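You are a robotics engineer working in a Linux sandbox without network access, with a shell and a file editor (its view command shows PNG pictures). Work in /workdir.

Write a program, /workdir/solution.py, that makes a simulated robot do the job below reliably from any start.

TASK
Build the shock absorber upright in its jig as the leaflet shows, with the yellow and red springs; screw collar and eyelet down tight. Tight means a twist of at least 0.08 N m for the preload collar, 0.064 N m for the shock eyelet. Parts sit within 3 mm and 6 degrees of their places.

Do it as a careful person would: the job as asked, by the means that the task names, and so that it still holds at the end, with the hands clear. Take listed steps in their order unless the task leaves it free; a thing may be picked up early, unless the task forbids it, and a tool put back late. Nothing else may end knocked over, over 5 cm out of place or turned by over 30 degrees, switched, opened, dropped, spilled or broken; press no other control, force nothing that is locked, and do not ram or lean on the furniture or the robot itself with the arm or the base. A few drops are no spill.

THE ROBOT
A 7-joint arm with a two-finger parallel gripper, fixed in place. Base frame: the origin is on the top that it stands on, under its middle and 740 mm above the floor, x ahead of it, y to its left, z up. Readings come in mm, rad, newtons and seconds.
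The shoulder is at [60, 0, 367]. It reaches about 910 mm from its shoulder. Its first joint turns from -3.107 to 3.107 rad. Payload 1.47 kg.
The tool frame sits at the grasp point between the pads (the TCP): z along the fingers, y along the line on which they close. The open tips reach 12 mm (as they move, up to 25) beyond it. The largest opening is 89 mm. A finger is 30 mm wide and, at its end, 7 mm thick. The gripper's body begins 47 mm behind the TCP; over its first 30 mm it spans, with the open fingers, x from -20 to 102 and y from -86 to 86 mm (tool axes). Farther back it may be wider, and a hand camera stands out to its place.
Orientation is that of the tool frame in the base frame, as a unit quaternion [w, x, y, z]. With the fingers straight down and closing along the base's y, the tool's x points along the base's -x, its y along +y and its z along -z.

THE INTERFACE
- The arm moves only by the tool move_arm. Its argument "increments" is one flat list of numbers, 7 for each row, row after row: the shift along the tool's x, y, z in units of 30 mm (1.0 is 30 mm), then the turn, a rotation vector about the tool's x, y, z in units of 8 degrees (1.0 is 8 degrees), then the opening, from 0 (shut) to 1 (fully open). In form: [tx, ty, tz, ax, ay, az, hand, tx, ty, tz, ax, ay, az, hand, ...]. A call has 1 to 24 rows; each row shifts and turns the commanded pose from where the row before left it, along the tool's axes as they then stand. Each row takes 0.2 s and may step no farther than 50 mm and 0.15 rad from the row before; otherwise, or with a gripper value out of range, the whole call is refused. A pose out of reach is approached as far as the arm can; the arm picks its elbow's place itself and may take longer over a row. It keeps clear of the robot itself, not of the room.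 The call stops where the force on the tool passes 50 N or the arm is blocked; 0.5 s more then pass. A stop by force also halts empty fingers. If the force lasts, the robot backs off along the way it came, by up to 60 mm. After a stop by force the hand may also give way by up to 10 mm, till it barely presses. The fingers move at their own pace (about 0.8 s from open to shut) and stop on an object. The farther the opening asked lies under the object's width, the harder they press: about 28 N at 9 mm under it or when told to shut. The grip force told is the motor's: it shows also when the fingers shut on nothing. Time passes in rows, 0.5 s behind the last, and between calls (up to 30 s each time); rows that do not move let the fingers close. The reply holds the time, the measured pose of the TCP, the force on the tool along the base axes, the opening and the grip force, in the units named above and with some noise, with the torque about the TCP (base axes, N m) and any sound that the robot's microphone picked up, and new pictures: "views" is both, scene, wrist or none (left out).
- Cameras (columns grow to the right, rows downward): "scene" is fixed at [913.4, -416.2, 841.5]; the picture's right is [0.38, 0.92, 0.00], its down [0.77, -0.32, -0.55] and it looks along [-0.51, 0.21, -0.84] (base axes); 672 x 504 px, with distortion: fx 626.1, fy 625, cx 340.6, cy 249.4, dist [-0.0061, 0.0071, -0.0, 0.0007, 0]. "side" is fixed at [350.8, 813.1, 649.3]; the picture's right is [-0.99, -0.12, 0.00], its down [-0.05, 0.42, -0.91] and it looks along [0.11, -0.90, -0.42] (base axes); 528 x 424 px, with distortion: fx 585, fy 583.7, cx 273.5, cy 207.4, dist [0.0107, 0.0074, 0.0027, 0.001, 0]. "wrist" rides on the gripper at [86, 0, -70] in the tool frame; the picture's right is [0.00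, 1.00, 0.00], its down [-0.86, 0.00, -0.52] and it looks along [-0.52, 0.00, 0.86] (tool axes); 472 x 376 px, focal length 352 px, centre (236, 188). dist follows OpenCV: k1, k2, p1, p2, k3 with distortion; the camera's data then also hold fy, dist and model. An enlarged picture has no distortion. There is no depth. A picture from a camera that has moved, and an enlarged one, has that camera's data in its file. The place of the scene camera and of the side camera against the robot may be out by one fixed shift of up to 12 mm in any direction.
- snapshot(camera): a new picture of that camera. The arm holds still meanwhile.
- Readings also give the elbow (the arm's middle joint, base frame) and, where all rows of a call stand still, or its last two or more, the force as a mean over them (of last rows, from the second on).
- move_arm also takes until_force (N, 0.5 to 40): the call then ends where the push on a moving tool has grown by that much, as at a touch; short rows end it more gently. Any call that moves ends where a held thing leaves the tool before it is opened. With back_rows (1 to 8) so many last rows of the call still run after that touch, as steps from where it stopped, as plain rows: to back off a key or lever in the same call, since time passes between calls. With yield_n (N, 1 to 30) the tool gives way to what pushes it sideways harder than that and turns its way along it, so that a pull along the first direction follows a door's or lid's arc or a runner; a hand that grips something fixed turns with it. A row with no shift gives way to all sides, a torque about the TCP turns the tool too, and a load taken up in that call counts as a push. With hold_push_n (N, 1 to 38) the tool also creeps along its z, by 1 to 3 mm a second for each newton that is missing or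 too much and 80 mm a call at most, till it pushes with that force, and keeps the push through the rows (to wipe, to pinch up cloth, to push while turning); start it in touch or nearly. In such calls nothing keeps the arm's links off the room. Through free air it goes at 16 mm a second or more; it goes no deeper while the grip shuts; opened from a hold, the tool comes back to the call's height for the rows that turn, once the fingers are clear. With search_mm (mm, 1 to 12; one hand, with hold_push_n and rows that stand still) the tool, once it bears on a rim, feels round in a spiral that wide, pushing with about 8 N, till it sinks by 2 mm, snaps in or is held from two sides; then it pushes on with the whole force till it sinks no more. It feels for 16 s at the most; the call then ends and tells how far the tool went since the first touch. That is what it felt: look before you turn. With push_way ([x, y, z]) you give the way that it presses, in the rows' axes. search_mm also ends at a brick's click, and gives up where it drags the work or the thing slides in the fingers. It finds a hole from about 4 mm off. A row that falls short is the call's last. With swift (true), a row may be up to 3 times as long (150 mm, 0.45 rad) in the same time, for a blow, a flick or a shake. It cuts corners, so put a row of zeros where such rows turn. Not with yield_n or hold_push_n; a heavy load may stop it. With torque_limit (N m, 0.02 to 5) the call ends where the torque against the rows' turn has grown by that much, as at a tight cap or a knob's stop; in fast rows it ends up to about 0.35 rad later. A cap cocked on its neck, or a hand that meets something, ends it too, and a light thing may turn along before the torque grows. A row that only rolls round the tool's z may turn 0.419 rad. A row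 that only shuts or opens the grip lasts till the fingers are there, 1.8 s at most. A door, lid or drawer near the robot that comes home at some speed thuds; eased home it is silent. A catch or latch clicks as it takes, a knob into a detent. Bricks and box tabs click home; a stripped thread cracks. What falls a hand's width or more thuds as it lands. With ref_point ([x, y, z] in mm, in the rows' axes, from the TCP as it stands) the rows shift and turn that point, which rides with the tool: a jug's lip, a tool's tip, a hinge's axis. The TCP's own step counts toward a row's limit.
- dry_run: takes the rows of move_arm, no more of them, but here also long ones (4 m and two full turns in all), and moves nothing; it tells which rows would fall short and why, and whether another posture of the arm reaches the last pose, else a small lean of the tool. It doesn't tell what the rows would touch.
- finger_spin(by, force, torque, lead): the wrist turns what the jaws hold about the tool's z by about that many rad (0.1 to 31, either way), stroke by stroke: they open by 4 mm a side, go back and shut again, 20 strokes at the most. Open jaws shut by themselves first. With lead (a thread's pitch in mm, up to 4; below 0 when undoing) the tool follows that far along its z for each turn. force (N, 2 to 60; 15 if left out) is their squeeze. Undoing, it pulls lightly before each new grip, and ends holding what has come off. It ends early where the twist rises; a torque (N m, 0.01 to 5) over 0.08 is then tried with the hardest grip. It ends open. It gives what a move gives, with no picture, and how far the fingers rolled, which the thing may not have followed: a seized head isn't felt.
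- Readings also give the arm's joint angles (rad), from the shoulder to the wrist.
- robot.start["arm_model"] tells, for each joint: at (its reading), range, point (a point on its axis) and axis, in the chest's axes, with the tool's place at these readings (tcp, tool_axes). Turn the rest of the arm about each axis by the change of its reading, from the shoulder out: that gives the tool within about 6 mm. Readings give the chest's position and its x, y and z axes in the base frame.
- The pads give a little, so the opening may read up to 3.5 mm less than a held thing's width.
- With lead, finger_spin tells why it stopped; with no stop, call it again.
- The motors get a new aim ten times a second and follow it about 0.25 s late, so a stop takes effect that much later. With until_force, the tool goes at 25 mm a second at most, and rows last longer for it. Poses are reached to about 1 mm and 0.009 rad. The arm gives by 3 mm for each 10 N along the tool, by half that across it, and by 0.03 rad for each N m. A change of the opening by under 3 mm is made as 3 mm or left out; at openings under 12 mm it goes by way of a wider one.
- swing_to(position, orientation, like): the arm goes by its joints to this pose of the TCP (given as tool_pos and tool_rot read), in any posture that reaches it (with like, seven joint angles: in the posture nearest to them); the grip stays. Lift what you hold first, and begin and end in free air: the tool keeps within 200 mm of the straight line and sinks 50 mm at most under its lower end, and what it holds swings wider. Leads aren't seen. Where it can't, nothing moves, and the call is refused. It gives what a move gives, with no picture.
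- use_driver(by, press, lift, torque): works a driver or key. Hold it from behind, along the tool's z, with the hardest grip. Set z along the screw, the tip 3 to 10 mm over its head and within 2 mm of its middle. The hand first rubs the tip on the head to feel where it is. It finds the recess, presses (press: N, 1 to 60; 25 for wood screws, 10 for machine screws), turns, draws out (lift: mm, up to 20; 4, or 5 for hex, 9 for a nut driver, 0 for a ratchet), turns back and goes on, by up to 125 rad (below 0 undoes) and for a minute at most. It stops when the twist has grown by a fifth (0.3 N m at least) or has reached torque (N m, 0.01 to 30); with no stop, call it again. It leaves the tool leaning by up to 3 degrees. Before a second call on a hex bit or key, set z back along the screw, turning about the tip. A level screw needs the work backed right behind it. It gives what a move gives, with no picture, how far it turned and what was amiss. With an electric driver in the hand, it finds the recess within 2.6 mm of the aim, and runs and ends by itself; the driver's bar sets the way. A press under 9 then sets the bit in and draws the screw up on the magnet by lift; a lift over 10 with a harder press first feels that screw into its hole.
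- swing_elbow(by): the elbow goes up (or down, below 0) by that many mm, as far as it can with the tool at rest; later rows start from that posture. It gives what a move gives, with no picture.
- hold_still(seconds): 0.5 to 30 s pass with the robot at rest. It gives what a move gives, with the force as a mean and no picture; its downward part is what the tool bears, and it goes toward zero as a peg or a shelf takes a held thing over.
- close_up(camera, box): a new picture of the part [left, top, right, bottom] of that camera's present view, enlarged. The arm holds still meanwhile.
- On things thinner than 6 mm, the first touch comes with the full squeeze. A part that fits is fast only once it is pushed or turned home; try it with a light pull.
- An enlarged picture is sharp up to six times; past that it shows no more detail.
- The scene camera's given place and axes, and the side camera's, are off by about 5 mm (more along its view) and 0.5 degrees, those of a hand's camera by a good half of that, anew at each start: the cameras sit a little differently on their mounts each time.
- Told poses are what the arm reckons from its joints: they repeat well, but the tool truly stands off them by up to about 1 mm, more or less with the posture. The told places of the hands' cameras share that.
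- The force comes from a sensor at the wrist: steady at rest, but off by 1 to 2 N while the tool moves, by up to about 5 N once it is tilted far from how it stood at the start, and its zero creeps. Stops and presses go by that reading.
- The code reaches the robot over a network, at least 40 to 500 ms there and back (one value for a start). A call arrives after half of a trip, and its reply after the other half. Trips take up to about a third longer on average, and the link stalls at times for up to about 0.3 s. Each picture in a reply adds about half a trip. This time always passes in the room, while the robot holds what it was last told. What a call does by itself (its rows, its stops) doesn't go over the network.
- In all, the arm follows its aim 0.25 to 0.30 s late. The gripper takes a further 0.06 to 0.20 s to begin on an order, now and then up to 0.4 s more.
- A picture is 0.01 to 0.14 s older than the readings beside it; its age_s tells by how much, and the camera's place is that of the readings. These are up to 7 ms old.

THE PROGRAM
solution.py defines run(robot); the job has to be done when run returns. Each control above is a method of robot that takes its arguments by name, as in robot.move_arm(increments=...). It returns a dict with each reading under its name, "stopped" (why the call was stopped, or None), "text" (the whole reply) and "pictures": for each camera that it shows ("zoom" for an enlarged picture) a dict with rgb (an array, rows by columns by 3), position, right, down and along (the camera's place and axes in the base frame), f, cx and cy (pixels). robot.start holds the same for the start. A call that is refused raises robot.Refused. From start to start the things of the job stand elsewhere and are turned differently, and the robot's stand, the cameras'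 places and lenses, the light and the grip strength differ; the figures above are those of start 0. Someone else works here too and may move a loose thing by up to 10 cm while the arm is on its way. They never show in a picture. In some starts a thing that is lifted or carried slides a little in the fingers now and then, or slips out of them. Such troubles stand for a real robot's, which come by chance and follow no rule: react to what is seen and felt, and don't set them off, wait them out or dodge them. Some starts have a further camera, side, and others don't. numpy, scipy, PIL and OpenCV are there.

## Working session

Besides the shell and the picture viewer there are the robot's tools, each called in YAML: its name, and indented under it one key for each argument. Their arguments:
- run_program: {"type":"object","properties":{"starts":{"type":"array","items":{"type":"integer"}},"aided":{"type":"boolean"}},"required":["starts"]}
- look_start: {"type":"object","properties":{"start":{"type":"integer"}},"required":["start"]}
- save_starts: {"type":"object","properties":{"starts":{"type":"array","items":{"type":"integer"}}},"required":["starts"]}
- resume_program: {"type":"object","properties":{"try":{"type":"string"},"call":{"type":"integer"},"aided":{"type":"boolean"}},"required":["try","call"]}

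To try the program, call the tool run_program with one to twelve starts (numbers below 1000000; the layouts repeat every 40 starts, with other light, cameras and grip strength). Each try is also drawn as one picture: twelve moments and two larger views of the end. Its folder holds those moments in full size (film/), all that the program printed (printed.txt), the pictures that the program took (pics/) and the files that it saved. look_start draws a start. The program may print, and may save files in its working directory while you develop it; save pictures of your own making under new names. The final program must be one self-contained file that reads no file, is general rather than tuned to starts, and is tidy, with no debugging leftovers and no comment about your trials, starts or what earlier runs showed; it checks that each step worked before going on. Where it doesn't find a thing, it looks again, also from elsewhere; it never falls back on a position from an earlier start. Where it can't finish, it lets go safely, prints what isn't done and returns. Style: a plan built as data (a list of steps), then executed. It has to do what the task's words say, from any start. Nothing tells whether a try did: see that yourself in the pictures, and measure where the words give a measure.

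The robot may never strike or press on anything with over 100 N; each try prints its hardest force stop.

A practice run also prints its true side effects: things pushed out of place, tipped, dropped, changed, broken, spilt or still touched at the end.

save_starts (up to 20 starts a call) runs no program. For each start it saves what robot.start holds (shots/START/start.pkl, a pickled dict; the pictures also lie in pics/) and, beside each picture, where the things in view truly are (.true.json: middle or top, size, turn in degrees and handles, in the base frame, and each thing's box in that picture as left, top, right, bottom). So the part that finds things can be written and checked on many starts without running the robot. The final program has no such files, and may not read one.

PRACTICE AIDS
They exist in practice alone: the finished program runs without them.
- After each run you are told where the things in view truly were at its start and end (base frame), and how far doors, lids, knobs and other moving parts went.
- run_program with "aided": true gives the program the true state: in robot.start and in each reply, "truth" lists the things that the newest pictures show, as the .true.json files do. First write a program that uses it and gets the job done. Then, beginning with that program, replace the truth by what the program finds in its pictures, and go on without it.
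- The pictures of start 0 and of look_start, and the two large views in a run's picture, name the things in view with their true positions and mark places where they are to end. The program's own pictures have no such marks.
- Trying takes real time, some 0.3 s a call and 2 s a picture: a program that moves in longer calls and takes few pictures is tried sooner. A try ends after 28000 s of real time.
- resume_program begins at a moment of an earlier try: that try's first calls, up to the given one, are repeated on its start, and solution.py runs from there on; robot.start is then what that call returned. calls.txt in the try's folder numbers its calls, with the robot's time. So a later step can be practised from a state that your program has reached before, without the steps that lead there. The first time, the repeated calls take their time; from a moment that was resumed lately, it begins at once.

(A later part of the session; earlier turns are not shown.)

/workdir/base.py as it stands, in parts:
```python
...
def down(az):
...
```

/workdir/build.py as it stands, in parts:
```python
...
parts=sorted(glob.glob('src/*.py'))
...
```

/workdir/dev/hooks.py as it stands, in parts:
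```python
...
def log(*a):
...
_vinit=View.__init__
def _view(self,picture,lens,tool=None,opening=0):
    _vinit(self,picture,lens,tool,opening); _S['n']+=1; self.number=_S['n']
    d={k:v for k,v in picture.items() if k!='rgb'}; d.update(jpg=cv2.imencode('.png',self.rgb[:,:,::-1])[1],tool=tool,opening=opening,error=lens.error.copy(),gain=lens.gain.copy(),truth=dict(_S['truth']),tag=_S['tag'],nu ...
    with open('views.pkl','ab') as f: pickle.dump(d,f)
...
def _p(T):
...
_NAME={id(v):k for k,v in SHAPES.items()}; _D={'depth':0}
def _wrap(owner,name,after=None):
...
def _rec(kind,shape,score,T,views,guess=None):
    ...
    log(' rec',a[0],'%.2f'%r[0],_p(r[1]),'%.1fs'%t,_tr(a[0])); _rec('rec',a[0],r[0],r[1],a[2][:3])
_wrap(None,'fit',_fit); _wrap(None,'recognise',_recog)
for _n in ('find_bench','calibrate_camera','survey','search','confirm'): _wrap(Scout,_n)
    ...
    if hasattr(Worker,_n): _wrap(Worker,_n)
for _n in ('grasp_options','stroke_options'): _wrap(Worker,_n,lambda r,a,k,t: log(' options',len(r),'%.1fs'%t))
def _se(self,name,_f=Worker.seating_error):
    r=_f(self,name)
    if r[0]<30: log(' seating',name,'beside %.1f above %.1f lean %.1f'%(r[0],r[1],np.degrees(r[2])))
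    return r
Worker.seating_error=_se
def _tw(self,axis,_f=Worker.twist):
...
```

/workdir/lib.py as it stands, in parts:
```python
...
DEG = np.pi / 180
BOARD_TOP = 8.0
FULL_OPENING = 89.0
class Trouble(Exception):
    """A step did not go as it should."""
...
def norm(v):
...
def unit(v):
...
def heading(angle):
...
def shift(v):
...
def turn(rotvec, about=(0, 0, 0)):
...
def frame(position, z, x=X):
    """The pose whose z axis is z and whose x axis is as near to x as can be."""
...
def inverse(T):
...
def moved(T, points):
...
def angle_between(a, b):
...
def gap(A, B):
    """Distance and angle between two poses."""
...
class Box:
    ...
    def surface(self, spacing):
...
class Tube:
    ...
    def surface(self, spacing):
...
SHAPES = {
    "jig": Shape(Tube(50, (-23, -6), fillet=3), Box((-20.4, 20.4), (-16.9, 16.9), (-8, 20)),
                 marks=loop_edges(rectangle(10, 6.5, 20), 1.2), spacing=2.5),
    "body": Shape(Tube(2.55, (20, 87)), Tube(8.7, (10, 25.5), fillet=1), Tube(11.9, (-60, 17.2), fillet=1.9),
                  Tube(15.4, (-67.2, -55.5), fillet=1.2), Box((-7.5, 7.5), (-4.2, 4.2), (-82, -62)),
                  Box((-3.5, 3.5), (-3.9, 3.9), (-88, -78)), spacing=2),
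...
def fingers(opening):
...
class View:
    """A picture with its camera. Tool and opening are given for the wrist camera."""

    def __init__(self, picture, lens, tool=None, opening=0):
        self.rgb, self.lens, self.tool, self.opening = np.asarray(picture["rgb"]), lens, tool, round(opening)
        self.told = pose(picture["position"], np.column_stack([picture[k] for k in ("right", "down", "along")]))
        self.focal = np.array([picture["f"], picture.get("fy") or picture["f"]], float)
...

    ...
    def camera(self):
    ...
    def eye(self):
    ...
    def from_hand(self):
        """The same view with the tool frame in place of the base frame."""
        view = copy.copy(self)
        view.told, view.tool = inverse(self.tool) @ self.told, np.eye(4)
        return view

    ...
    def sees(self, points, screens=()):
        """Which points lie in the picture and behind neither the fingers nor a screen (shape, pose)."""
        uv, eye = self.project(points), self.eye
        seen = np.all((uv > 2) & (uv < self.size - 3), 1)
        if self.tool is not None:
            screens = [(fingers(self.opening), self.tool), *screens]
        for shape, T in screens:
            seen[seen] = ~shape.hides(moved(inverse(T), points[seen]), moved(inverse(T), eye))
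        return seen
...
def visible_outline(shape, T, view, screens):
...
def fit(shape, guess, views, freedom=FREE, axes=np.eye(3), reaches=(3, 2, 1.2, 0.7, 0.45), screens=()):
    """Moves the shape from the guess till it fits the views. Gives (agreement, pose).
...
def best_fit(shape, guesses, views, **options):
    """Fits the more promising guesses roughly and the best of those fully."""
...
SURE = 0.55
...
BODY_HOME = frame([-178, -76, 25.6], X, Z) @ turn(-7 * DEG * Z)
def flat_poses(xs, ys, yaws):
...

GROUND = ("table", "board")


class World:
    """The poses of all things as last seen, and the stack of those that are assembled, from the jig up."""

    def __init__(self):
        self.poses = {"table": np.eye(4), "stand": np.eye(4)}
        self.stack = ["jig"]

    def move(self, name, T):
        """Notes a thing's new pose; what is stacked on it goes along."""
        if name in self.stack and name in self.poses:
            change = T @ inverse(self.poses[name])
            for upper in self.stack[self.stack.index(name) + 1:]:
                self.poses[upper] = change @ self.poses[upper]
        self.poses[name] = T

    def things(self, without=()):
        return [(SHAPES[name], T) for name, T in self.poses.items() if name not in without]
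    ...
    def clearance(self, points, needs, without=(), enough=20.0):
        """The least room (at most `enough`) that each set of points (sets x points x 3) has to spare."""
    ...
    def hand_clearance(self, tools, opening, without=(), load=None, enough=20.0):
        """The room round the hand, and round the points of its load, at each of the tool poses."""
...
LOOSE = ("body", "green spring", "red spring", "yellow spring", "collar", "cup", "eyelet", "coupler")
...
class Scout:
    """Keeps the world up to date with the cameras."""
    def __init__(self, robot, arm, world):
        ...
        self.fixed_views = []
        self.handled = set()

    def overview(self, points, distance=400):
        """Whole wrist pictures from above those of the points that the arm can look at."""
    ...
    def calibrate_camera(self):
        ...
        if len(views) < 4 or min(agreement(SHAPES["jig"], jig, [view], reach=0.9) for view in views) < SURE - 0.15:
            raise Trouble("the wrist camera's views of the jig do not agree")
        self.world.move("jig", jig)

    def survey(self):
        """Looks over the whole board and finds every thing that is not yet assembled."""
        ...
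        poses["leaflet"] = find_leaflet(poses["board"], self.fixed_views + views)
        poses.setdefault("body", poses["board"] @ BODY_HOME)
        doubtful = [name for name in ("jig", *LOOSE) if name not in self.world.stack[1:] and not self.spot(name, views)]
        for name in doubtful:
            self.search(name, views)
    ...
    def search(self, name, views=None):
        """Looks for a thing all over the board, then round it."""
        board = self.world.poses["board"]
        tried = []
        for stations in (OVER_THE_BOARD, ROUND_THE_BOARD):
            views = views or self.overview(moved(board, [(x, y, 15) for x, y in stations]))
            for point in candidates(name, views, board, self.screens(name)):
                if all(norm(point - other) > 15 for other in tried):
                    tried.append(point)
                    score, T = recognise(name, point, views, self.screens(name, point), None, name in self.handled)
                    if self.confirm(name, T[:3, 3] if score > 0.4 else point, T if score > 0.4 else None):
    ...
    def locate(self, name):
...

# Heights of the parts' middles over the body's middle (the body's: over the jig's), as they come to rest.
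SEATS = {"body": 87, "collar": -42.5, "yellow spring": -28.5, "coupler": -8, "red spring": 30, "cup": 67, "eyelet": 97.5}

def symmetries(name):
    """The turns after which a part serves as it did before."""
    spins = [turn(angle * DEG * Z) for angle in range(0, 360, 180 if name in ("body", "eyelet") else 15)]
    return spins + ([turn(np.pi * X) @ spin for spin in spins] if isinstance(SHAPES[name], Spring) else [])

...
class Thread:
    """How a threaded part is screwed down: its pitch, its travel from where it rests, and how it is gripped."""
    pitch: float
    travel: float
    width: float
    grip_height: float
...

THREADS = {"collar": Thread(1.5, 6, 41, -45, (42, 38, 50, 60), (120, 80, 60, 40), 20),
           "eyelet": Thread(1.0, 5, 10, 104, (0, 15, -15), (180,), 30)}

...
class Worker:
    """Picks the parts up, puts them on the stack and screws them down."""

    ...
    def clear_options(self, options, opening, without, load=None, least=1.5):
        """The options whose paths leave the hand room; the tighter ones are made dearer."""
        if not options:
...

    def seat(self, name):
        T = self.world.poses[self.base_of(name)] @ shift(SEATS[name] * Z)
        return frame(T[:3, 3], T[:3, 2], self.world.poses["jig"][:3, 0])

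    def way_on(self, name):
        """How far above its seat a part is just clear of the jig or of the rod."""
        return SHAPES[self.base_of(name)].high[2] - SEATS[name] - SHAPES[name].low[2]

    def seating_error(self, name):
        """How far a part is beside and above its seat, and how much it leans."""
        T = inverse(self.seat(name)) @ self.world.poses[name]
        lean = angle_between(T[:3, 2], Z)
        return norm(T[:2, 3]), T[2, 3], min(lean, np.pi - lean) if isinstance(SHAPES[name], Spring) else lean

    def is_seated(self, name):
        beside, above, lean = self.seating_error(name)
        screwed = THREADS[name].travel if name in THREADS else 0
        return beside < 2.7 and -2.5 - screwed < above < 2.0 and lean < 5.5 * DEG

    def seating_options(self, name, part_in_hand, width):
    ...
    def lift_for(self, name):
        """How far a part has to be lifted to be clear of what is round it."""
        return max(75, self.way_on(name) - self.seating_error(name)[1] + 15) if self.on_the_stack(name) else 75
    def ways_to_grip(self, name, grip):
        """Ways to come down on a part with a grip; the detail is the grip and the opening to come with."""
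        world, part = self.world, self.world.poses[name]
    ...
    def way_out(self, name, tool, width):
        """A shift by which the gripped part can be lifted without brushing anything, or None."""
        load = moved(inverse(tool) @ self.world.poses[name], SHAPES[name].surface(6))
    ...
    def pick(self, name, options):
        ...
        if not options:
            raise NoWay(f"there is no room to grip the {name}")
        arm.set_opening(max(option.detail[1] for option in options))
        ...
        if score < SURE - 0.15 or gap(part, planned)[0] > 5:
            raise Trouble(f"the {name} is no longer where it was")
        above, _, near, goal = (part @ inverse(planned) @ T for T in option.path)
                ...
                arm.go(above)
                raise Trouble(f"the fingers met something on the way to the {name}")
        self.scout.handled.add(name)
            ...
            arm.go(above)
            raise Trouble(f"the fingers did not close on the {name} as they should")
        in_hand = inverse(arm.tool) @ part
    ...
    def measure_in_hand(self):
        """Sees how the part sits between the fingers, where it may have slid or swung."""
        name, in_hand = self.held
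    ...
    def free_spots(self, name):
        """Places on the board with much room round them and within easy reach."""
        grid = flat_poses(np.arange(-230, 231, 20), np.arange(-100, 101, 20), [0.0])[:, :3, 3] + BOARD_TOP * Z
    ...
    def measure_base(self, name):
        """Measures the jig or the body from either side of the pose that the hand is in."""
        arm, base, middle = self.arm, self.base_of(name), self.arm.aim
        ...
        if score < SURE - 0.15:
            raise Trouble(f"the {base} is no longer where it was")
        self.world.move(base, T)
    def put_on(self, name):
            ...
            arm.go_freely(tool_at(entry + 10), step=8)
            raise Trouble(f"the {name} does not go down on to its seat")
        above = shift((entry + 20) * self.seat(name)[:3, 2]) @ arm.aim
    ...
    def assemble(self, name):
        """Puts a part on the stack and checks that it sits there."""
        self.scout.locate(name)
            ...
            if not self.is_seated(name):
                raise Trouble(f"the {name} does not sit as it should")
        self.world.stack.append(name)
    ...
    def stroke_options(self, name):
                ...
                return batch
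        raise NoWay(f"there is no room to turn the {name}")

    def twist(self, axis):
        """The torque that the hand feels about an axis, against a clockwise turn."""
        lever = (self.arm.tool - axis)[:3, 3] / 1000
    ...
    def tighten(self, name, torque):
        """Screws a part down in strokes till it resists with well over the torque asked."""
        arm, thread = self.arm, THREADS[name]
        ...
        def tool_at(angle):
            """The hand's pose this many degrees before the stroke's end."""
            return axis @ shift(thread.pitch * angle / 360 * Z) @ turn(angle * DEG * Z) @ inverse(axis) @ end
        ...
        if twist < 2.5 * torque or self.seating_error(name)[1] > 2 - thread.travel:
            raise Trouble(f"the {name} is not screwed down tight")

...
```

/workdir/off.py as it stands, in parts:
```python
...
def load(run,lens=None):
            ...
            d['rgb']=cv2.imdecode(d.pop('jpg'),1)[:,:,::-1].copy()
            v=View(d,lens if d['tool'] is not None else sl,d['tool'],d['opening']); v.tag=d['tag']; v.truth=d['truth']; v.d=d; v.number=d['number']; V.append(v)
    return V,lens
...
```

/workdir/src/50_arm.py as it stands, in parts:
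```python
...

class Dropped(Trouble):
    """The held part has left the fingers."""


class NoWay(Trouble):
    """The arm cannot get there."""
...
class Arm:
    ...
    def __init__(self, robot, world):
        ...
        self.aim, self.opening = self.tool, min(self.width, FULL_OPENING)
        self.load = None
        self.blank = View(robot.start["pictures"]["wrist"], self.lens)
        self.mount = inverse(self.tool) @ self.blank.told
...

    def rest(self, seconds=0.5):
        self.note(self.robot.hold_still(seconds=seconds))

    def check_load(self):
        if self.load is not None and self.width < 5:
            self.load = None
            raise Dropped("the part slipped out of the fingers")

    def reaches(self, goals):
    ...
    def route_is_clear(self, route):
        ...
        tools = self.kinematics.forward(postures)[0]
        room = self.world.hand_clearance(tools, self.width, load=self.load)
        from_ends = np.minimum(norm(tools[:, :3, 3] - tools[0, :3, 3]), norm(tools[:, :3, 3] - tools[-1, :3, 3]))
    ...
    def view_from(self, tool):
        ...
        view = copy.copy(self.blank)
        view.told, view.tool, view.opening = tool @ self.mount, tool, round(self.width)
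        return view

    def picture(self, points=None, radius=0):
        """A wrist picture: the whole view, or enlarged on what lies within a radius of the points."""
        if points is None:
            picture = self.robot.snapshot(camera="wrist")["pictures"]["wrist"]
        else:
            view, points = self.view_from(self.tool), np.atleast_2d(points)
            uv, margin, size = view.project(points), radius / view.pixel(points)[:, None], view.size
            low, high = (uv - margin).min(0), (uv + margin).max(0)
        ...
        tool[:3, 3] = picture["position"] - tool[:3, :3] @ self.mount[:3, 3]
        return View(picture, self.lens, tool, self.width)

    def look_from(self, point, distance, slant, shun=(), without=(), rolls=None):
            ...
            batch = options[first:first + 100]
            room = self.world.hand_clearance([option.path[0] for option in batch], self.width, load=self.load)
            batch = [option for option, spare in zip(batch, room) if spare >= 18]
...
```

View /workdir/tmp/m.png

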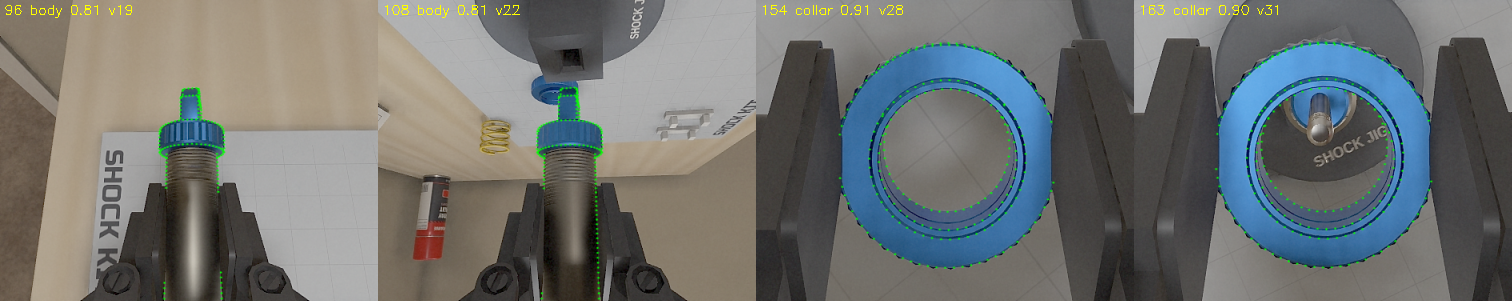

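```bash
cd /workdir; python3 - <<'E'
def sub(f,a,b):
    s=open(f).read(); assert s.count(a)==1,(f,a,s.count(a)); open(f,'w').write(s.replace(a,b))
f='src/30_vision.py'
sub(f,'''    """A picture with its camera. Tool and opening are given for the wrist camera."""

    def __init__(self, picture, lens, tool=None, opening=0):
        self.rgb, self.lens, self.tool, self.opening = np.asarray(picture["rgb"]), lens, tool, round(opening)
''','''    """A picture with its camera. For the wrist camera, the hand is its fingers and its load as (shape, pose in the tool)."""

    def __init__(self, picture, lens, tool=None, hand=()):
        self.rgb, self.lens, self.tool, self.hand = np.asarray(picture["rgb"]), lens, tool, hand
''')
sub(f,'''        """The same view with the tool frame in place of the base frame."""
        view = copy.copy(self)
        view.told, view.tool = inverse(self.tool) @ self.told, np.eye(4)
''','''        """The same view as one of the hand's load, with the tool frame in place of the base frame."""
        view = copy.copy(self)
        view.told, view.tool, view.hand = inverse(self.tool) @ self.told, np.eye(4), self.hand[:1]
''')
sub(f,'''behind neither the fingers nor a screen (shape, pose)."""''','''behind neither the hand nor a screen (shape, pose)."""''')
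sub(f,'''        if self.tool is not None:
            screens = [(fingers(self.opening), self.tool), *screens]
        for shape, T in screens:
''','''        for shape, T in [*((shape, self.tool @ T) for shape, T in self.hand), *screens]:
''')
f='src/50_arm.py'
sub(f,'''        self.load = None
        self.blank''','''        self.load = self.load_points = None
        self.blank''')
sub(f,'''    def rest(self, seconds=0.5):
        self.note(self.robot.hold_still(seconds=seconds))

    def check_load(self):
        if self.load is not None and self.width < 5:
            self.load = None
            raise Dropped("the part slipped out of the fingers")
''','''    def carry(self, name, in_hand=None):
        """Notes which part the fingers hold, if any, and its pose in the tool frame."""
        self.load = name and (name, in_hand)
        self.load_points = name and moved(in_hand, SHAPES[name].surface(6))

    def check_load(self):
        if self.load and self.width < 5:
            name = self.load[0]
            self.carry(None)
            raise Trouble(f"the {name} slipped out of the fingers")

    def room_at(self, tools):
        """The room round the hand as it is now, were it at these poses."""
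        return self.world.hand_clearance(tools, self.width, load=self.load_points)
''')
sub(f,'''class Dropped(Trouble):
    """The held part has left the fingers."""


''','')
sub(f,'room = self.world.hand_clearance(tools, self.width, load=self.load)','room = self.room_at(tools)')
sub(f,'room = self.world.hand_clearance([option.path[0] for option in batch], self.width, load=self.load)','room = self.room_at([option.path[0] for option in batch])')
sub(f,'''        view.told, view.tool, view.opening = tool @ self.mount, tool, round(self.width)
''','''        view.told, view.tool = tool @ self.mount, tool
        view.hand = [(fingers(round(self.width)), np.eye(4))] + ([(SHAPES[self.load[0]], self.load[1])] if self.load else [])
''')
sub(f,'''        if points is None:
            picture = self.robot.snapshot''','''        view = self.view_from(self.tool)
        if points is None:
            picture = self.robot.snapshot''')
sub(f,'''            view, points = self.view_from(self.tool), np.atleast_2d(points)
''','''            points = np.atleast_2d(points)
''')
sub(f,'return View(picture, self.lens, tool, self.width)','return View(picture, self.lens, tool, view.hand)')

f='src/45_world.py'
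sub(f,'''GROUND = ("table", "board")
''','''GROUND = ("table", "board")
# Heights of the parts' middles over the body's middle (the body's: over the jig's), as they come to rest.
SEATS = {"body": 87, "collar": -42.5, "yellow spring": -28.5, "coupler": -8, "red spring": 30, "cup": 67, "eyelet": 97.5}
# How far the threaded parts go down from there.
TRAVEL = {"collar": 6, "eyelet": 5}
REVERSIBLE = ("yellow spring", "red spring", "coupler")


def base_of(name):
    return "jig" if name == "body" else "body"


def way_on(name):
    """How far above its seat a part is just clear of the jig or of the rod."""
    return SHAPES[base_of(name)].high[2] - SEATS[name] - SHAPES[name].low[2]
''')
sub(f,'''    def things(self, without=()):''','''    def seat(self, name):
        T = self.poses[base_of(name)] @ shift(SEATS[name] * Z)
        return frame(T[:3, 3], T[:3, 2], self.poses["jig"][:3, 0])

    def seating_error(self, name):
        """How far a part is beside and above its seat, and how much it leans."""
        T = inverse(self.seat(name)) @ self.poses[name]
        lean = angle_between(T[:3, 2], Z)
        return norm(T[:2, 3]), T[2, 3], min(lean, np.pi - lean) if name in REVERSIBLE else lean

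    def is_seated(self, name):
        beside, above, lean = self.seating_error(name)
        return beside < 3.5 and -2.5 - TRAVEL.get(name, 0) < above < 2.2 and lean < 4.5 * DEG

    def is_on_the_stack(self, name):
        beside, above, _ = self.seating_error(name)
        return beside < 15 and above > -12

    def things(self, without=()):''')
f='src/70_grips.py'
s=open(f).read()
i=s.index('# Heights of the parts'); j=s.index('def symmetries')
s=s[:i]+'\n'+s[j:]
s=s.replace('if isinstance(SHAPES[name], Spring) else [])','if name in REVERSIBLE else [])')
s=s.replace('''its pitch, its travel from where it rests, and how it is gripped."""
    pitch: float
    travel: float
''','''its pitch, how it is gripped, and the strokes' angles in degrees."""
    pitch: float
''').replace('Thread(1.5, 6, 41','Thread(1.5, 41').replace('Thread(1.0, 5, 10','Thread(1.0, 10')
open(f,'w').write(s)
E
cat > src/80_worker.py <<'E'
# ---------------------------------------------------------------- choosing grips

def raised_by(T, height):
    return shift(height * Z) @ T


class Planner:
    """Works out the ways in which the hand can grip, seat, set down and turn the parts."""

    def __init__(self, arm, world):
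        self.arm, self.world = arm, world

    def clear(self, options, opening, without, least):
        """The options whose paths leave the hand room; the tighter ones are made dearer."""
        if not options:
            return []
        poses = np.array([option.path for option in options])
        room = self.world.hand_clearance(poses.reshape(-1, 4, 4), opening, without, enough=10.0)
        room = room.reshape(poses.shape[:2]).min(1)
        return [replace(option, cost=option.cost + 0.1 * (10 - spare)) for option, spare in zip(options, room) if spare >= least]

    def ways_to_seat(self, name, in_hand, width):
        """Ways to bring a held part down on its seat; the detail is the part's turn on the seat."""
        seat, to_tool = self.world.seat(name), inverse(in_hand)
        heights = np.linspace(way_on(name) + 25, -1, 5)
        options = [Option(0, [seat @ shift(height * Z) @ spin @ to_tool for height in heights], spin)
                   for spin in symmetries(name) if (spin @ to_tool)[2, 2] < 0.3]
        return self.clear(options, width + 12, [name], 0.5)

    def free_spots(self, name):
        """Places on the board with much room round them and within easy reach."""
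        grid = flat_poses(np.arange(-230, 231, 20), np.arange(-100, 101, 20), [0.0])[:, :3, 3] + BOARD_TOP * Z
        spots = moved(self.world.poses["board"], grid)
        room = self.world.clearance(spots[:, None] + [[0, 0, 12], [0, 0, 70]], np.zeros(2), [name, *GROUND], 110.0)
        return spots[np.argsort(np.abs(norm(spots[:, :2]) - 470) / 8 - room)[[0, 6]]]

    def ways_to_set_down(self, name, in_hand, width):
        """Ways to set a held part down on a free spot, as nearly upright (or flat) as the grip allows."""
        points, options = moved(in_hand, SHAPES[name].surface(3)), []
        for spot, lean, bearing in itertools.product(self.free_spots(name), range(-60, 61, 4), range(0, 360, 45)):
            tool = frame(spot, -Z, heading(bearing * DEG)) @ turn(lean * DEG * Y)
            part, placed = tool @ in_hand, moved(tool, points)
            tool = shift([*(spot - part[:3, 3])[:2], BOARD_TOP - placed[:, 2].min()]) @ tool
            amiss = angle_between(part[:3, 2], Z)
            if name in REVERSIBLE:
                amiss = min(amiss, np.pi - amiss)
            if name in ("body", "eyelet") or isinstance(SHAPES[name], Spring):
                amiss = min(abs(amiss - np.pi / 2) + 0.1, amiss if name in REVERSIBLE else np.inf)
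            options.append(Option(4 * amiss + abs(lean) / 200, [raised_by(tool, 75), raised_by(tool, 15), tool]))
        options.sort(key=lambda option: option.cost)
        for first in range(0, len(options), 48):
            batch = self.clear(options[first:first + 48], width + 14, [name], 0.3)
            if batch:
                return batch
        return []

    def lift_for(self, name):
        """How far a part has to be lifted to be clear of what is round it."""
        if self.world.is_on_the_stack(name):
            return max(75, way_on(name) - self.world.seating_error(name)[1] + 15)
        return 75

    def ways_to_come_down(self, name, grip):
        """Ways to come down on a part with a grip; the detail is the grip and the opening to come with."""
        world, part = self.world, self.world.poses[name]
        if grip.level and not (name == "body" and world.is_on_the_stack(name)):
            part = frame(part[:3, 3], part[:3, 2], Z)
        tools = np.array([part @ spin @ grip.tool for spin in symmetries(name)])
        tools = tools[tools[:, 2, 2] < -0.4]
        things = [other for other in world.poses if other not in GROUND]
        tools = tools[world.hand_clearance(tools, grip.width, things, enough=2.0) > 0.7]
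        found, heights = [], (self.lift_for(name), 45, 14, 0)
        for margin, slanted, extra in ((16, False, 0), (8, False, 0.6), (16, True, 0.8), (8, True, 1.4)):
            opening = grip.width + margin
            options = [Option(grip.cost + extra + 0.8 * abs(tool[2, 1]),
                              [shift(h * (-tool[:3, 2] if slanted else Z)) @ tool for h in heights], (grip, opening))
                       for tool in tools[world.hand_clearance(tools, opening, things, enough=2.0) > 0.7]]
            found += self.clear(options, opening, [name, *GROUND], 1.0)
            if len(found) > len(tools) / 3:
                break
        return found

    def way_out(self, name, tool, width):
        """A shift by which the gripped part can be lifted without brushing anything, or None."""
        if self.world.is_on_the_stack(name):
            return self.lift_for(name) * self.world.seat(name)[:3, 2]
        load = moved(inverse(tool) @ self.world.poses[name], SHAPES[name].surface(6))
        for way in [Z, *(Z + slope * heading(bearing * DEG) for slope in (0.5, 1.2) for bearing in range(0, 360, 45))]:
            tools = [shift(height * way) @ tool for height in (14, 26, 40, 55, 75)]
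            if self.world.hand_clearance(tools, width, [name], load, 3.0).min() > (0.5 if way is Z else 2.5):
                return 75 * way
        return None

    def ways_to_grip(self, name, ways_onward):
        """Good ways to grip a part from which `ways_onward` can go on, with the cost of that added."""
        found, best = [], np.inf
        for grip in sorted(GRIPS[name], key=lambda grip: grip.cost):
            if grip.cost > best - 0.9:
                break
            options = [option for option in self.arm.rank(self.ways_to_come_down(name, grip))[:8]
                       if self.way_out(name, option.path[-1], grip.width) is not None]
            if options:
                in_hand = inverse(options[0].path[-1]) @ self.world.poses[name]
                for onward in self.arm.rank(ways_onward(name, in_hand, grip.width))[:1]:
                    found += [replace(option, cost=option.cost + onward.cost) for option in options]
                    best = min(best, options[0].cost + onward.cost)
        return sorted(found, key=lambda option: option.cost)[:30]

    def ways_to_turn(self, name):
        """Clockwise strokes round a threaded part's axis; the detail is that axis and the stroke's angle."""
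        thread, part, body = THREADS[name], self.world.poses[name], self.world.poses["body"]
        middle = part[:3, 3] + part[:3, 2] * (body[2, 3] + thread.grip_height - part[2, 3])
        axis = frame(middle, body[:3, 2], part[:3, 0])
        options = []
        for lean, stroke, spin in itertools.product(thread.leans, thread.strokes, symmetries(name)):
            poses = [axis @ turn(angle * DEG * Z) @ spin @ grip_pose(lean, 0, 0, 16) for angle in np.linspace(0, stroke, 9)]
            cost = abs(lean - thread.leans[0]) / 25 + (thread.strokes[0] - stroke) / 50
            options.append(Option(cost, [poses[0] @ shift(-60 * Z), poses[0] @ shift(-25 * Z), *poses], (axis, stroke)))
        options.sort(key=lambda option: option.cost)
        for first in range(0, len(options), 96):
            batch = self.clear(options[first:first + 96], thread.width + 16, [name], 2.5)
            if self.arm.rank(batch):
                return batch
        raise NoWay(f"there is no room to turn the {name}")


# ---------------------------------------------------------------- handling

# Sideways offsets at which a part is tried on its seat, one after the other.
NUDGES = [(0, 0), (0, 0), (0.9, 0), (-0.9, 0), (0, 0.9), (0, -0.9), (1.8, 0), (-1.8, 0), (1, 1.4), (-1, -1.4), (-1, 1.4), (1, -1.4)]


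class Moved(Trouble):
    """A thing is no longer where it was seen."""


class Worker:
    """Picks the parts up, puts them on the stack and screws them down."""

    def __init__(self, robot):
        self.world = World()
        self.arm = Arm(robot, self.world)
        self.scout = Scout(robot, self.arm, self.world)
        self.planner = Planner(self.arm, self.world)

    def pick(self, name, options):
        arm, shape, planned = self.arm, SHAPES[name], self.world.poses[name]
        if not options:
            raise NoWay(f"there is no room to grip the {name}")
        arm.set_opening(max(option.detail[1] for option in options))
        option = arm.enter(options)
        grip, opening = option.detail
        way_out = self.planner.way_out(name, option.path[-1], grip.width)
        arm.set_opening(opening)
        view = arm.picture(planned[:3, 3], norm(shape.high[1:]) + 14)
        score, part = fit(shape, planned, [view], (2, 2, 0.02, 1e-3, 1e-3, 1e-3), screens=self.scout.screens(name, planned[:3, 3]))
        if score < SURE - 0.15 or gap(part, planned)[0] > 5:
            raise Moved(f"the {name} is no longer where it was")
        above, _, near, goal = (part @ inverse(planned) @ T for T in option.path)
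        self.scout.handled.add(name)
        if arm.go(near, step=5, until_force=7) or arm.go(goal, step=2, until_force=7):
            if gap(arm.tool, goal)[0] > 2:
                arm.go(above)
                raise Trouble(f"the fingers met something on the way to the {name}")
        arm.set_opening(0)
        if abs(arm.width - grip.width + 1) > 4:
            arm.set_opening(opening)
            arm.go(above)
            raise Trouble(f"the fingers did not close on the {name} as they should")
        in_hand = inverse(arm.tool) @ part
        in_hand[1, 3] -= (inverse(arm.tool) @ goal @ [0, 0, 18, 1])[1]
        del self.world.poses[name]
        arm.carry(name, in_hand)
        arm.go_freely(shift(12 * unit(way_out)) @ goal, step=4)
        arm.go_freely(shift(way_out) @ goal, step=15)
        self.measure_in_hand()

    def measure_in_hand(self):
        """Sees how the part sits between the fingers, where it may have slid or swung."""
        name, in_hand = self.arm.load
        shape = SHAPES[name]
        view = self.arm.picture(moved(self.arm.tool, in_hand[:3, 3]), norm(shape.high[1:]) + 10).from_hand()
        sight = frame(view.eye, in_hand[:3, 3] - view.eye)[:3, :3]
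        score, T = fit(shape, in_hand, [view], (2, 0.5, 0.2, 0.02, 0.1, 0.02), sight, (2, 1.2, 0.7, 0.45))
        slides = [shift([x, 0, z]) @ turn(angle * DEG * Y, 18 * Z) @ in_hand
                  for x in (-8, -4, 0, 4, 8) for z in (-4, 0, 4, 8) for angle in (-24, -12, 0, 12, 24)]
        slid_score, slid = best_fit(shape, slides, [view], freedom=(5, 0.7, 5, 0.04, 0.3, 0.04))
        if slid_score > score + 0.07:
            score, T = slid_score, slid
        if score < SURE - 0.15:
            raise Trouble(f"the {name} does not sit in the fingers as it should")
        self.arm.carry(name, T)

    def let_go(self, opening):
        name, in_hand = self.arm.load
        self.world.poses[name] = self.arm.tool @ in_hand
        self.arm.carry(None)
        self.arm.set_opening(opening)

    def set_down(self):
        """Sets the held part down on a free spot of the board."""
        arm, width = self.arm, self.arm.width
        above, near, goal = arm.enter(self.planner.ways_to_set_down(*arm.load, width)).path
        if not arm.go(near, step=5, until_force=5):
            arm.go(raised_by(goal, -2), step=2, until_force=4)
        self.let_go(width + 14)
        arm.go_freely(above, step=15)

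    def measure_base(self, name):
        """Measures the jig or the body from either side of the pose that the hand is in."""
        arm, base, middle = self.arm, base_of(name), self.arm.aim
        shape, guess = SHAPES[base], self.world.poses[base]
        way_down = moved(guess, [shape.high[2] * Z, max(SEATS[name] + SHAPES[name].low[2], -20) * Z])
        views, screens = [], self.world.screens([base], guess[:3, 3], 60)
        sideways = unit(middle[:3, 1] * [1, 1, 0])

        def merit(tool):
            in_view = visible_outline(shape, guess, arm.view_from(tool), screens)[2].sum()
            return in_view * (200 + abs((tool - middle)[:3, 3] @ sideways))

        for side in (1, -1):
            stations = [shift(side * aside * sideways + back * np.cross(sideways, Z) + up * Z) @ middle
                        for aside, up in ((50, 10), (30, 0)) for back in (-40, -20, 0, 20, 40)]
            stations = sorted((T for T, spare in zip(stations, arm.room_at(stations)) if spare > 8), key=merit, reverse=True)
            station = next((T for T in stations if arm.reaches([middle, T])), middle)
            arm.go_freely(middle, station, station)
            views.append(arm.picture(way_down, 55 if base == "jig" else 24))
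        arm.go_freely(middle)
        freedom = (10, 10, 1, 1e-3, 1e-3, 1) if base == "jig" else (5, 5, 0.3, 0.02, 0.02, 1e-3)
        score, T = fit(shape, guess, views, freedom, screens=screens)
        if score < SURE - 0.15:
            raise Moved(f"the {base} is no longer where it was")
        self.world.move(base, T)

    def put_on(self, name):
        """Lowers the held part on to its seat by feel, trying again a little aside where it catches."""
        arm, world, width = self.arm, self.world, self.arm.width
        spin = arm.enter(self.planner.ways_to_seat(*arm.load, width)).detail
        self.measure_base(name)

        def tool_at(height, aside=(0, 0, 0)):
            return shift(aside) @ world.seat(name) @ shift(height * Z) @ spin @ inverse(arm.load[1])

        entry = start = way_on(name) + 6
        arm.go_freely(tool_at(entry + 10))
        self.measure_in_hand()
        arm.go_exactly(tool_at(entry))
        ahead = unit(np.cross(arm.tool[:3, 1], Z))
        for count, (u, v) in enumerate(NUDGES):
            aside = u * ahead + v * arm.tool[:3, 1]
            arm.go_freely(tool_at(start, aside), step=3)
            arm.go(tool_at(-2.5, aside), step=1.2 if name == "eyelet" else 2.5, until_force=5)
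            height = (inverse(world.seat(name)) @ arm.tool @ arm.load[1])[2, 3]
            if height < (1.8 if count < 6 else 5.5):
                break
            start = min(entry, height + 4)
            arm.go_freely(raised_by(arm.aim, start - height), step=3)
            self.measure_in_hand()
        else:
            arm.go_freely(tool_at(entry + 10), step=8)
            raise Trouble(f"the {name} does not go down on to its seat")
        above = shift((entry + 20) * world.seat(name)[:3, 2]) @ arm.aim
        self.let_go(width + 13)
        arm.go_freely(above, step=15)
        arm.set_opening(FULL_OPENING)

    def fetch(self, name):
        """Picks a part up in a grip that can seat it, first laying it elsewhere if there is none."""
        for _ in range(3):
            options = self.planner.ways_to_grip(name, self.planner.ways_to_seat)
            if options:
                return self.pick(name, options)
            self.pick(name, self.planner.ways_to_grip(name, self.planner.ways_to_set_down))
            self.set_down()
            self.scout.locate(name)
        raise NoWay(f"there is no grip by which the {name} can be put on")

    def assemble(self, name):
        """Puts a part on the stack and checks that it sits there."""
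        if not self.arm.load:
            self.scout.locate(name)
            if not self.world.is_seated(name):
                self.fetch(name)
        if self.arm.load:
            self.put_on(name)
            self.scout.locate(name)
        if not self.world.is_seated(name):
            raise Trouble(f"the {name} does not sit as it should")
        self.world.stack.append(name)

    def twist(self, axis):
        """The torque that the hand feels about an axis, against a clockwise turn."""
        lever = (self.arm.tool - axis)[:3, 3] / 1000
        return (self.arm.torque + np.cross(lever, self.arm.force)) @ axis[:3, 2]

    def tighten(self, name, torque):
        """Screws a part down in strokes till it resists with well over the torque asked."""
        arm, thread = self.arm, THREADS[name]
        arm.set_opening(thread.width + 16)
        option = arm.enter(self.planner.ways_to_turn(name))
        axis, stroke = option.detail
        end = option.path[2]

        def tool_at(angle):
            """The hand's pose this many degrees before the stroke's end."""
            return axis @ shift(thread.pitch * angle / 360 * Z) @ turn(angle * DEG * Z) @ inverse(axis) @ end

        def swing(start, stop, **options):
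            count = int(np.ceil(abs(stop - start) / 7))
            return arm.follow([tool_at(angle) for angle in np.linspace(start, stop, count + 1)[1:]], **options)

        if arm.go(end, step=5, until_force=7):
            arm.go(option.path[0])
            raise Trouble(f"the fingers met something on the way to the {name}")
        angles = np.arange(0, stroke + 1, thread.piece)
        idle = [self.twist(axis)]
        for start, stop in zip(angles, angles[1:]):
            swing(start, stop)
            idle.append(self.twist(axis))
        twist = turned = 0
        while twist < 2.5 * torque and turned < 360 * (TRAVEL[name] / thread.pitch + 2):
            angle, creep = stroke, self.twist(axis) - idle[-1]
            arm.set_opening(0)
            while angle > 0 and twist < 2.5 * torque:
                step = min(angle, thread.piece if twist < 0.7 * torque else 4)
                swing(angle, angle - step)
                angle, turned = angle - step, turned + step
                twist = self.twist(axis) - creep - np.interp(angle, angles, idle)
            if twist > torque:
                swing(angle, angle + 3)
                angle += 3
            arm.set_opening(thread.width + 16)
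            if twist < 2.5 * torque:
                swing(angle, stroke)
        arm.go_freely(arm.aim @ shift(-60 * Z), step=15)
        arm.set_opening(FULL_OPENING)
        self.scout.locate(name)
        if twist < 2.5 * torque or self.world.seating_error(name)[1] > 2 - TRAVEL[name]:
            raise Trouble(f"the {name} is not screwed down tight")

    def stand_clear(self):
        """Sets down what the hand still holds and lifts the hand well above the work."""
        if self.arm.load:
            self.arm.rise_to(300)
            self.set_down()
        self.arm.rise_to(330)

    def recover(self, trouble):
        """After a mishap: frees the hand, unless only the stack has moved, and looks at everything afresh."""
        self.arm.follow([self.arm.aim] * 3)
        if self.arm.load and not isinstance(trouble, Moved):
            self.stand_clear()
        if not self.arm.load:
            self.arm.set_opening(max(self.arm.opening, 50))
        self.arm.rise_to(260)
        if self.scout.calibrated:
            self.scout.survey()


E
cat > src/90_plan.py <<'E'
# ---------------------------------------------------------------- the plan

@dataclass(frozen=True)
class Step:
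    text: str
    action: str
    arguments: tuple = ()


PLAN = [
    Step("find the kit's board", "scout.find_bench"),
    Step("check the wrist camera against the jig", "scout.calibrate_camera"),
    Step("find the parts", "scout.survey"),
    Step("stand the body in the jig", "assemble", ("body",)),
    Step("put the preload collar on", "assemble", ("collar",)),
    Step("screw the preload collar down tight", "tighten", ("collar", 0.08)),
    Step("put the yellow spring on", "assemble", ("yellow spring",)),
    Step("put the spring coupler on", "assemble", ("coupler",)),
    Step("put the red spring on", "assemble", ("red spring",)),
    Step("put the spring cup on", "assemble", ("cup",)),
    Step("put the eyelet on", "assemble", ("eyelet",)),
    Step("screw the eyelet down tight", "tighten", ("eyelet", 0.064)),
    Step("take the hand away", "stand_clear"),
]
ATTEMPTS = 2


def carry_out(worker, step):
    """Tries a step till it has worked. Tells whether it has."""
    mishap = None
    for _ in range(ATTEMPTS):
        try:
            if mishap:
                worker.recover(mishap)
            operator.attrgetter(step.action)(worker)(*step.arguments)
            return True
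        except Trouble as trouble:
            print(f"Trouble with '{step.text}': {trouble}.")
            mishap = trouble
    return False


def run(robot):
    worker = Worker(robot)
    for number, step in enumerate(PLAN):
        if not carry_out(worker, step):
            with contextlib.suppress(Trouble):
                worker.stand_clear()
            print("Not done: " + "; ".join(rest.text for rest in PLAN[number:]) + ".")
            return
    print("The shock absorber is built.")
E
python3 - <<'E'
def sub(f,a,b):
    s=open(f).read(); assert s.count(a)==1,(f,a,s.count(a)); open(f,'w').write(s.replace(a,b))
f='src/60_scout.py'
sub(f,'''        self.handled = set()
''','''        self.handled = set()
        self.calibrated = False
''')
sub(f,'''do not agree")
        self.world.move("jig", jig)
''','''do not agree")
        self.world.move("jig", jig)
        self.calibrated = True
''')
sub(f,'''        poses.setdefault("body", poses["board"] @ BODY_HOME)
        doubtful = [name for name in ("jig", *LOOSE) if name not in self.world.stack[1:] and not self.spot(name, views)]
''','''        if "body" not in self.handled:
            poses.setdefault("body", poses["board"] @ BODY_HOME)
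        taken = [*self.world.stack[1:], *(self.arm.load or ())[:1]]
        doubtful = [name for name in ("jig", *LOOSE) if name not in taken and not self.spot(name, views)]
''')
sub(f,'''        board = self.world.poses["board"]
        tried = []
''','''        board = self.world.poses["board"]
        if name in self.handled:
            seat = self.world.seat(name)
            for height in np.arange(0, way_on(name), 40):
                if self.confirm(name, moved(seat, height * Z)):
                    return
        tried = []
''')
sub(f,'"""Looks for a thing all over the board, then round it."""','"""Looks for a thing on the stack if it may have got there, all over the board, and round the board."""')
f='dev/hooks.py'
sub(f,'def _view(self,picture,lens,tool=None,opening=0):\n    _vinit(self,picture,lens,tool,opening);','def _view(self,picture,lens,tool=None,hand=()):\n    opening=round(2*(hand[0][0].solids[0].place[1,3]-3.5)) if hand else 0\n    _vinit(self,picture,lens,tool,hand);')
sub(f,"opening=opening,error","opening=opening,load=(_NAME[id(hand[1][0])],hand[1][1]) if len(hand)>1 else None,error")
sub(f,"for _n in ('grasp_options','stroke_options'): _wrap(Worker,","for _n in ('ways_to_grip','ways_to_turn'): _wrap(Planner,")
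sub(f,"_f=Worker.seating_error","_f=World.seating_error")
sub(f,"Worker.seating_error=_se","World.seating_error=_se")
sub(f,"    if r[0]<30: log(' seating'","    if r[0]<30 and _S.get('se')!=r: _S['se']=r; log(' seating'")
sub(f,"_wrap(None,'fit',_fit);","_wrap(None,'fit',_fit); _wrap(None,'best_fit',lambda r,a,k,t: (log(' best',_NAME.get(id(a[0])),'%.2f'%r[0],_p(r[1]),'%.1fs'%t),_rec('best',_NAME.get(id(a[0])),r[0],r[1],a[2])));")
f='off.py'
sub(f,"d['tool'],d['opening']);","d['tool'],([(fingers(d['opening']),np.eye(4))]+([(SHAPES[d['load'][0]],d['load'][1])] if d.get('load') else [])) if d['tool'] is not None else ());")
E
python3 build.py dev/hooks.py; python3 -m pyflakes lib.py 2>/dev/null; python3 -c "import lib"
```

```text
(no output)
```

run_program:
  starts: [7,0]
  aided: true

```text
start 7: the program ran to its end; ended at 892 s after 646 calls; force stops 0; side effects: none; picture: runs/025_start7/film.png
truly, at the start (base frame, mm): shock body middle [628.0, 236.0, 26.0], turned -90.0 degrees; short spring middle [630.0, 13.0, 26.0], turned -22.0 degrees; spring coupler middle [428.0, 284.0, 15.0], turned 99.0 degrees; long red spring middle [266.0, 299.0, 43.0], turned -175.0 degrees; spring cup middle [308.0, 32.0, 15.0], turned 102.0 degrees; preload collar middle [546.0, 100.0, 15.0], turned 36.0 degrees; shock eyelet middle [272.0, 213.0, 14.0], turned 49.0 degrees; shock kit board middle [450.0, 160.0, 12.0], turned 180.0 degrees; long green spring middle [240.0, 100.0, 43.0], turned 180.0 degrees; shock jig middle [450.0, 125.0, 28.0], turned 180.0 degrees
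truly, at the end (base frame, mm): shock body middle [450.0, 125.0, 115.0], turned -2.0 degrees; short spring middle [449.0, 125.0, 87.0], turned 24.0 degrees; spring coupler middle [449.0, 125.0, 107.0], turned 117.0 degrees; long red spring middle [449.0, 125.0, 145.0], turned 148.0 degrees; spring cup middle [449.0, 125.0, 182.0], turned 133.0 degrees; preload collar middle [450.0, 125.0, 67.0], turned 47.0 degrees; shock eyelet middle [402.0, 63.0, 17.0], turned 44.0 degrees; shock leaflet middle [371.0, -166.0, 133.0], turned 173.0 degrees; shock jig middle [450.0, 125.0, 28.0], turned 180.0 degrees; long green spring middle [240.0, 100.0, 43.0], turned 180.0 degrees; shock kit board middle [450.0, 160.0, 12.0], turned 180.0 degrees
Trouble with 'put the eyelet on': the fingers did not close on the eyelet as they should.
Trouble with 'put the eyelet on': the eyelet does not sit as it should.
Not done: put the eyelet on; screw the eyelet down tight; take the hand away.

start 0: the program ran to its end; ended at 1340 s after 786 calls; force stops 0; side effects: none; picture: runs/025_start0/film.png
truly, at the start (base frame, mm): shock body middle [611.0, -348.0, 26.0], turned -135.0 degrees; short spring middle [549.0, -159.0, 22.0], turned 127.0 degrees; spring coupler middle [521.0, -379.0, 15.0], turned 79.0 degrees; long red spring middle [282.0, -91.0, 43.0], turned 162.0 degrees; spring cup middle [402.0, -98.0, 15.0], turned 169.0 degrees; preload collar middle [220.0, -268.0, 15.0], turned -121.0 degrees; shock eyelet middle [540.0, -220.0, 14.0], turned -114.0 degrees; long green spring middle [240.0, -170.0, 43.0], turned 135.0 degrees; shock kit board middle [431.0, -276.0, 12.0], turned 135.0 degrees; shock jig middle [407.0, -300.0, 28.0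], turned 135.0 degrees
truly, at the end (base frame, mm): shock body middle [407.0, -299.0, 115.0], turned 134.0 degrees; short spring middle [407.0, -300.0, 87.0], turned 113.0 degrees; spring coupler middle [408.0, -300.0, 107.0], turned 58.0 degrees; long red spring middle [408.0, -299.0, 145.0], turned 141.0 degrees; spring cup middle [407.0, -300.0, 182.0], turned 156.0 degrees; preload collar middle [407.0, -299.0, 67.0], turned -77.0 degrees; shock eyelet middle [407.0, -299.0, 207.0], turned -12.0 degrees; shock jig middle [408.0, -300.0, 28.0], turned 134.0 degrees; shock kit board middle [432.0, -275.0, 12.0], turned 135.0 degrees; shock leaflet middle [150.0, -481.0, 133.0], turned 128.0 degrees; long green spring middle [241.0, -169.0, 43.0], turned 135.0 degrees
Trouble with 'put the red spring on': the red spring slipped out of the fingers.
The shock absorber is built.
```

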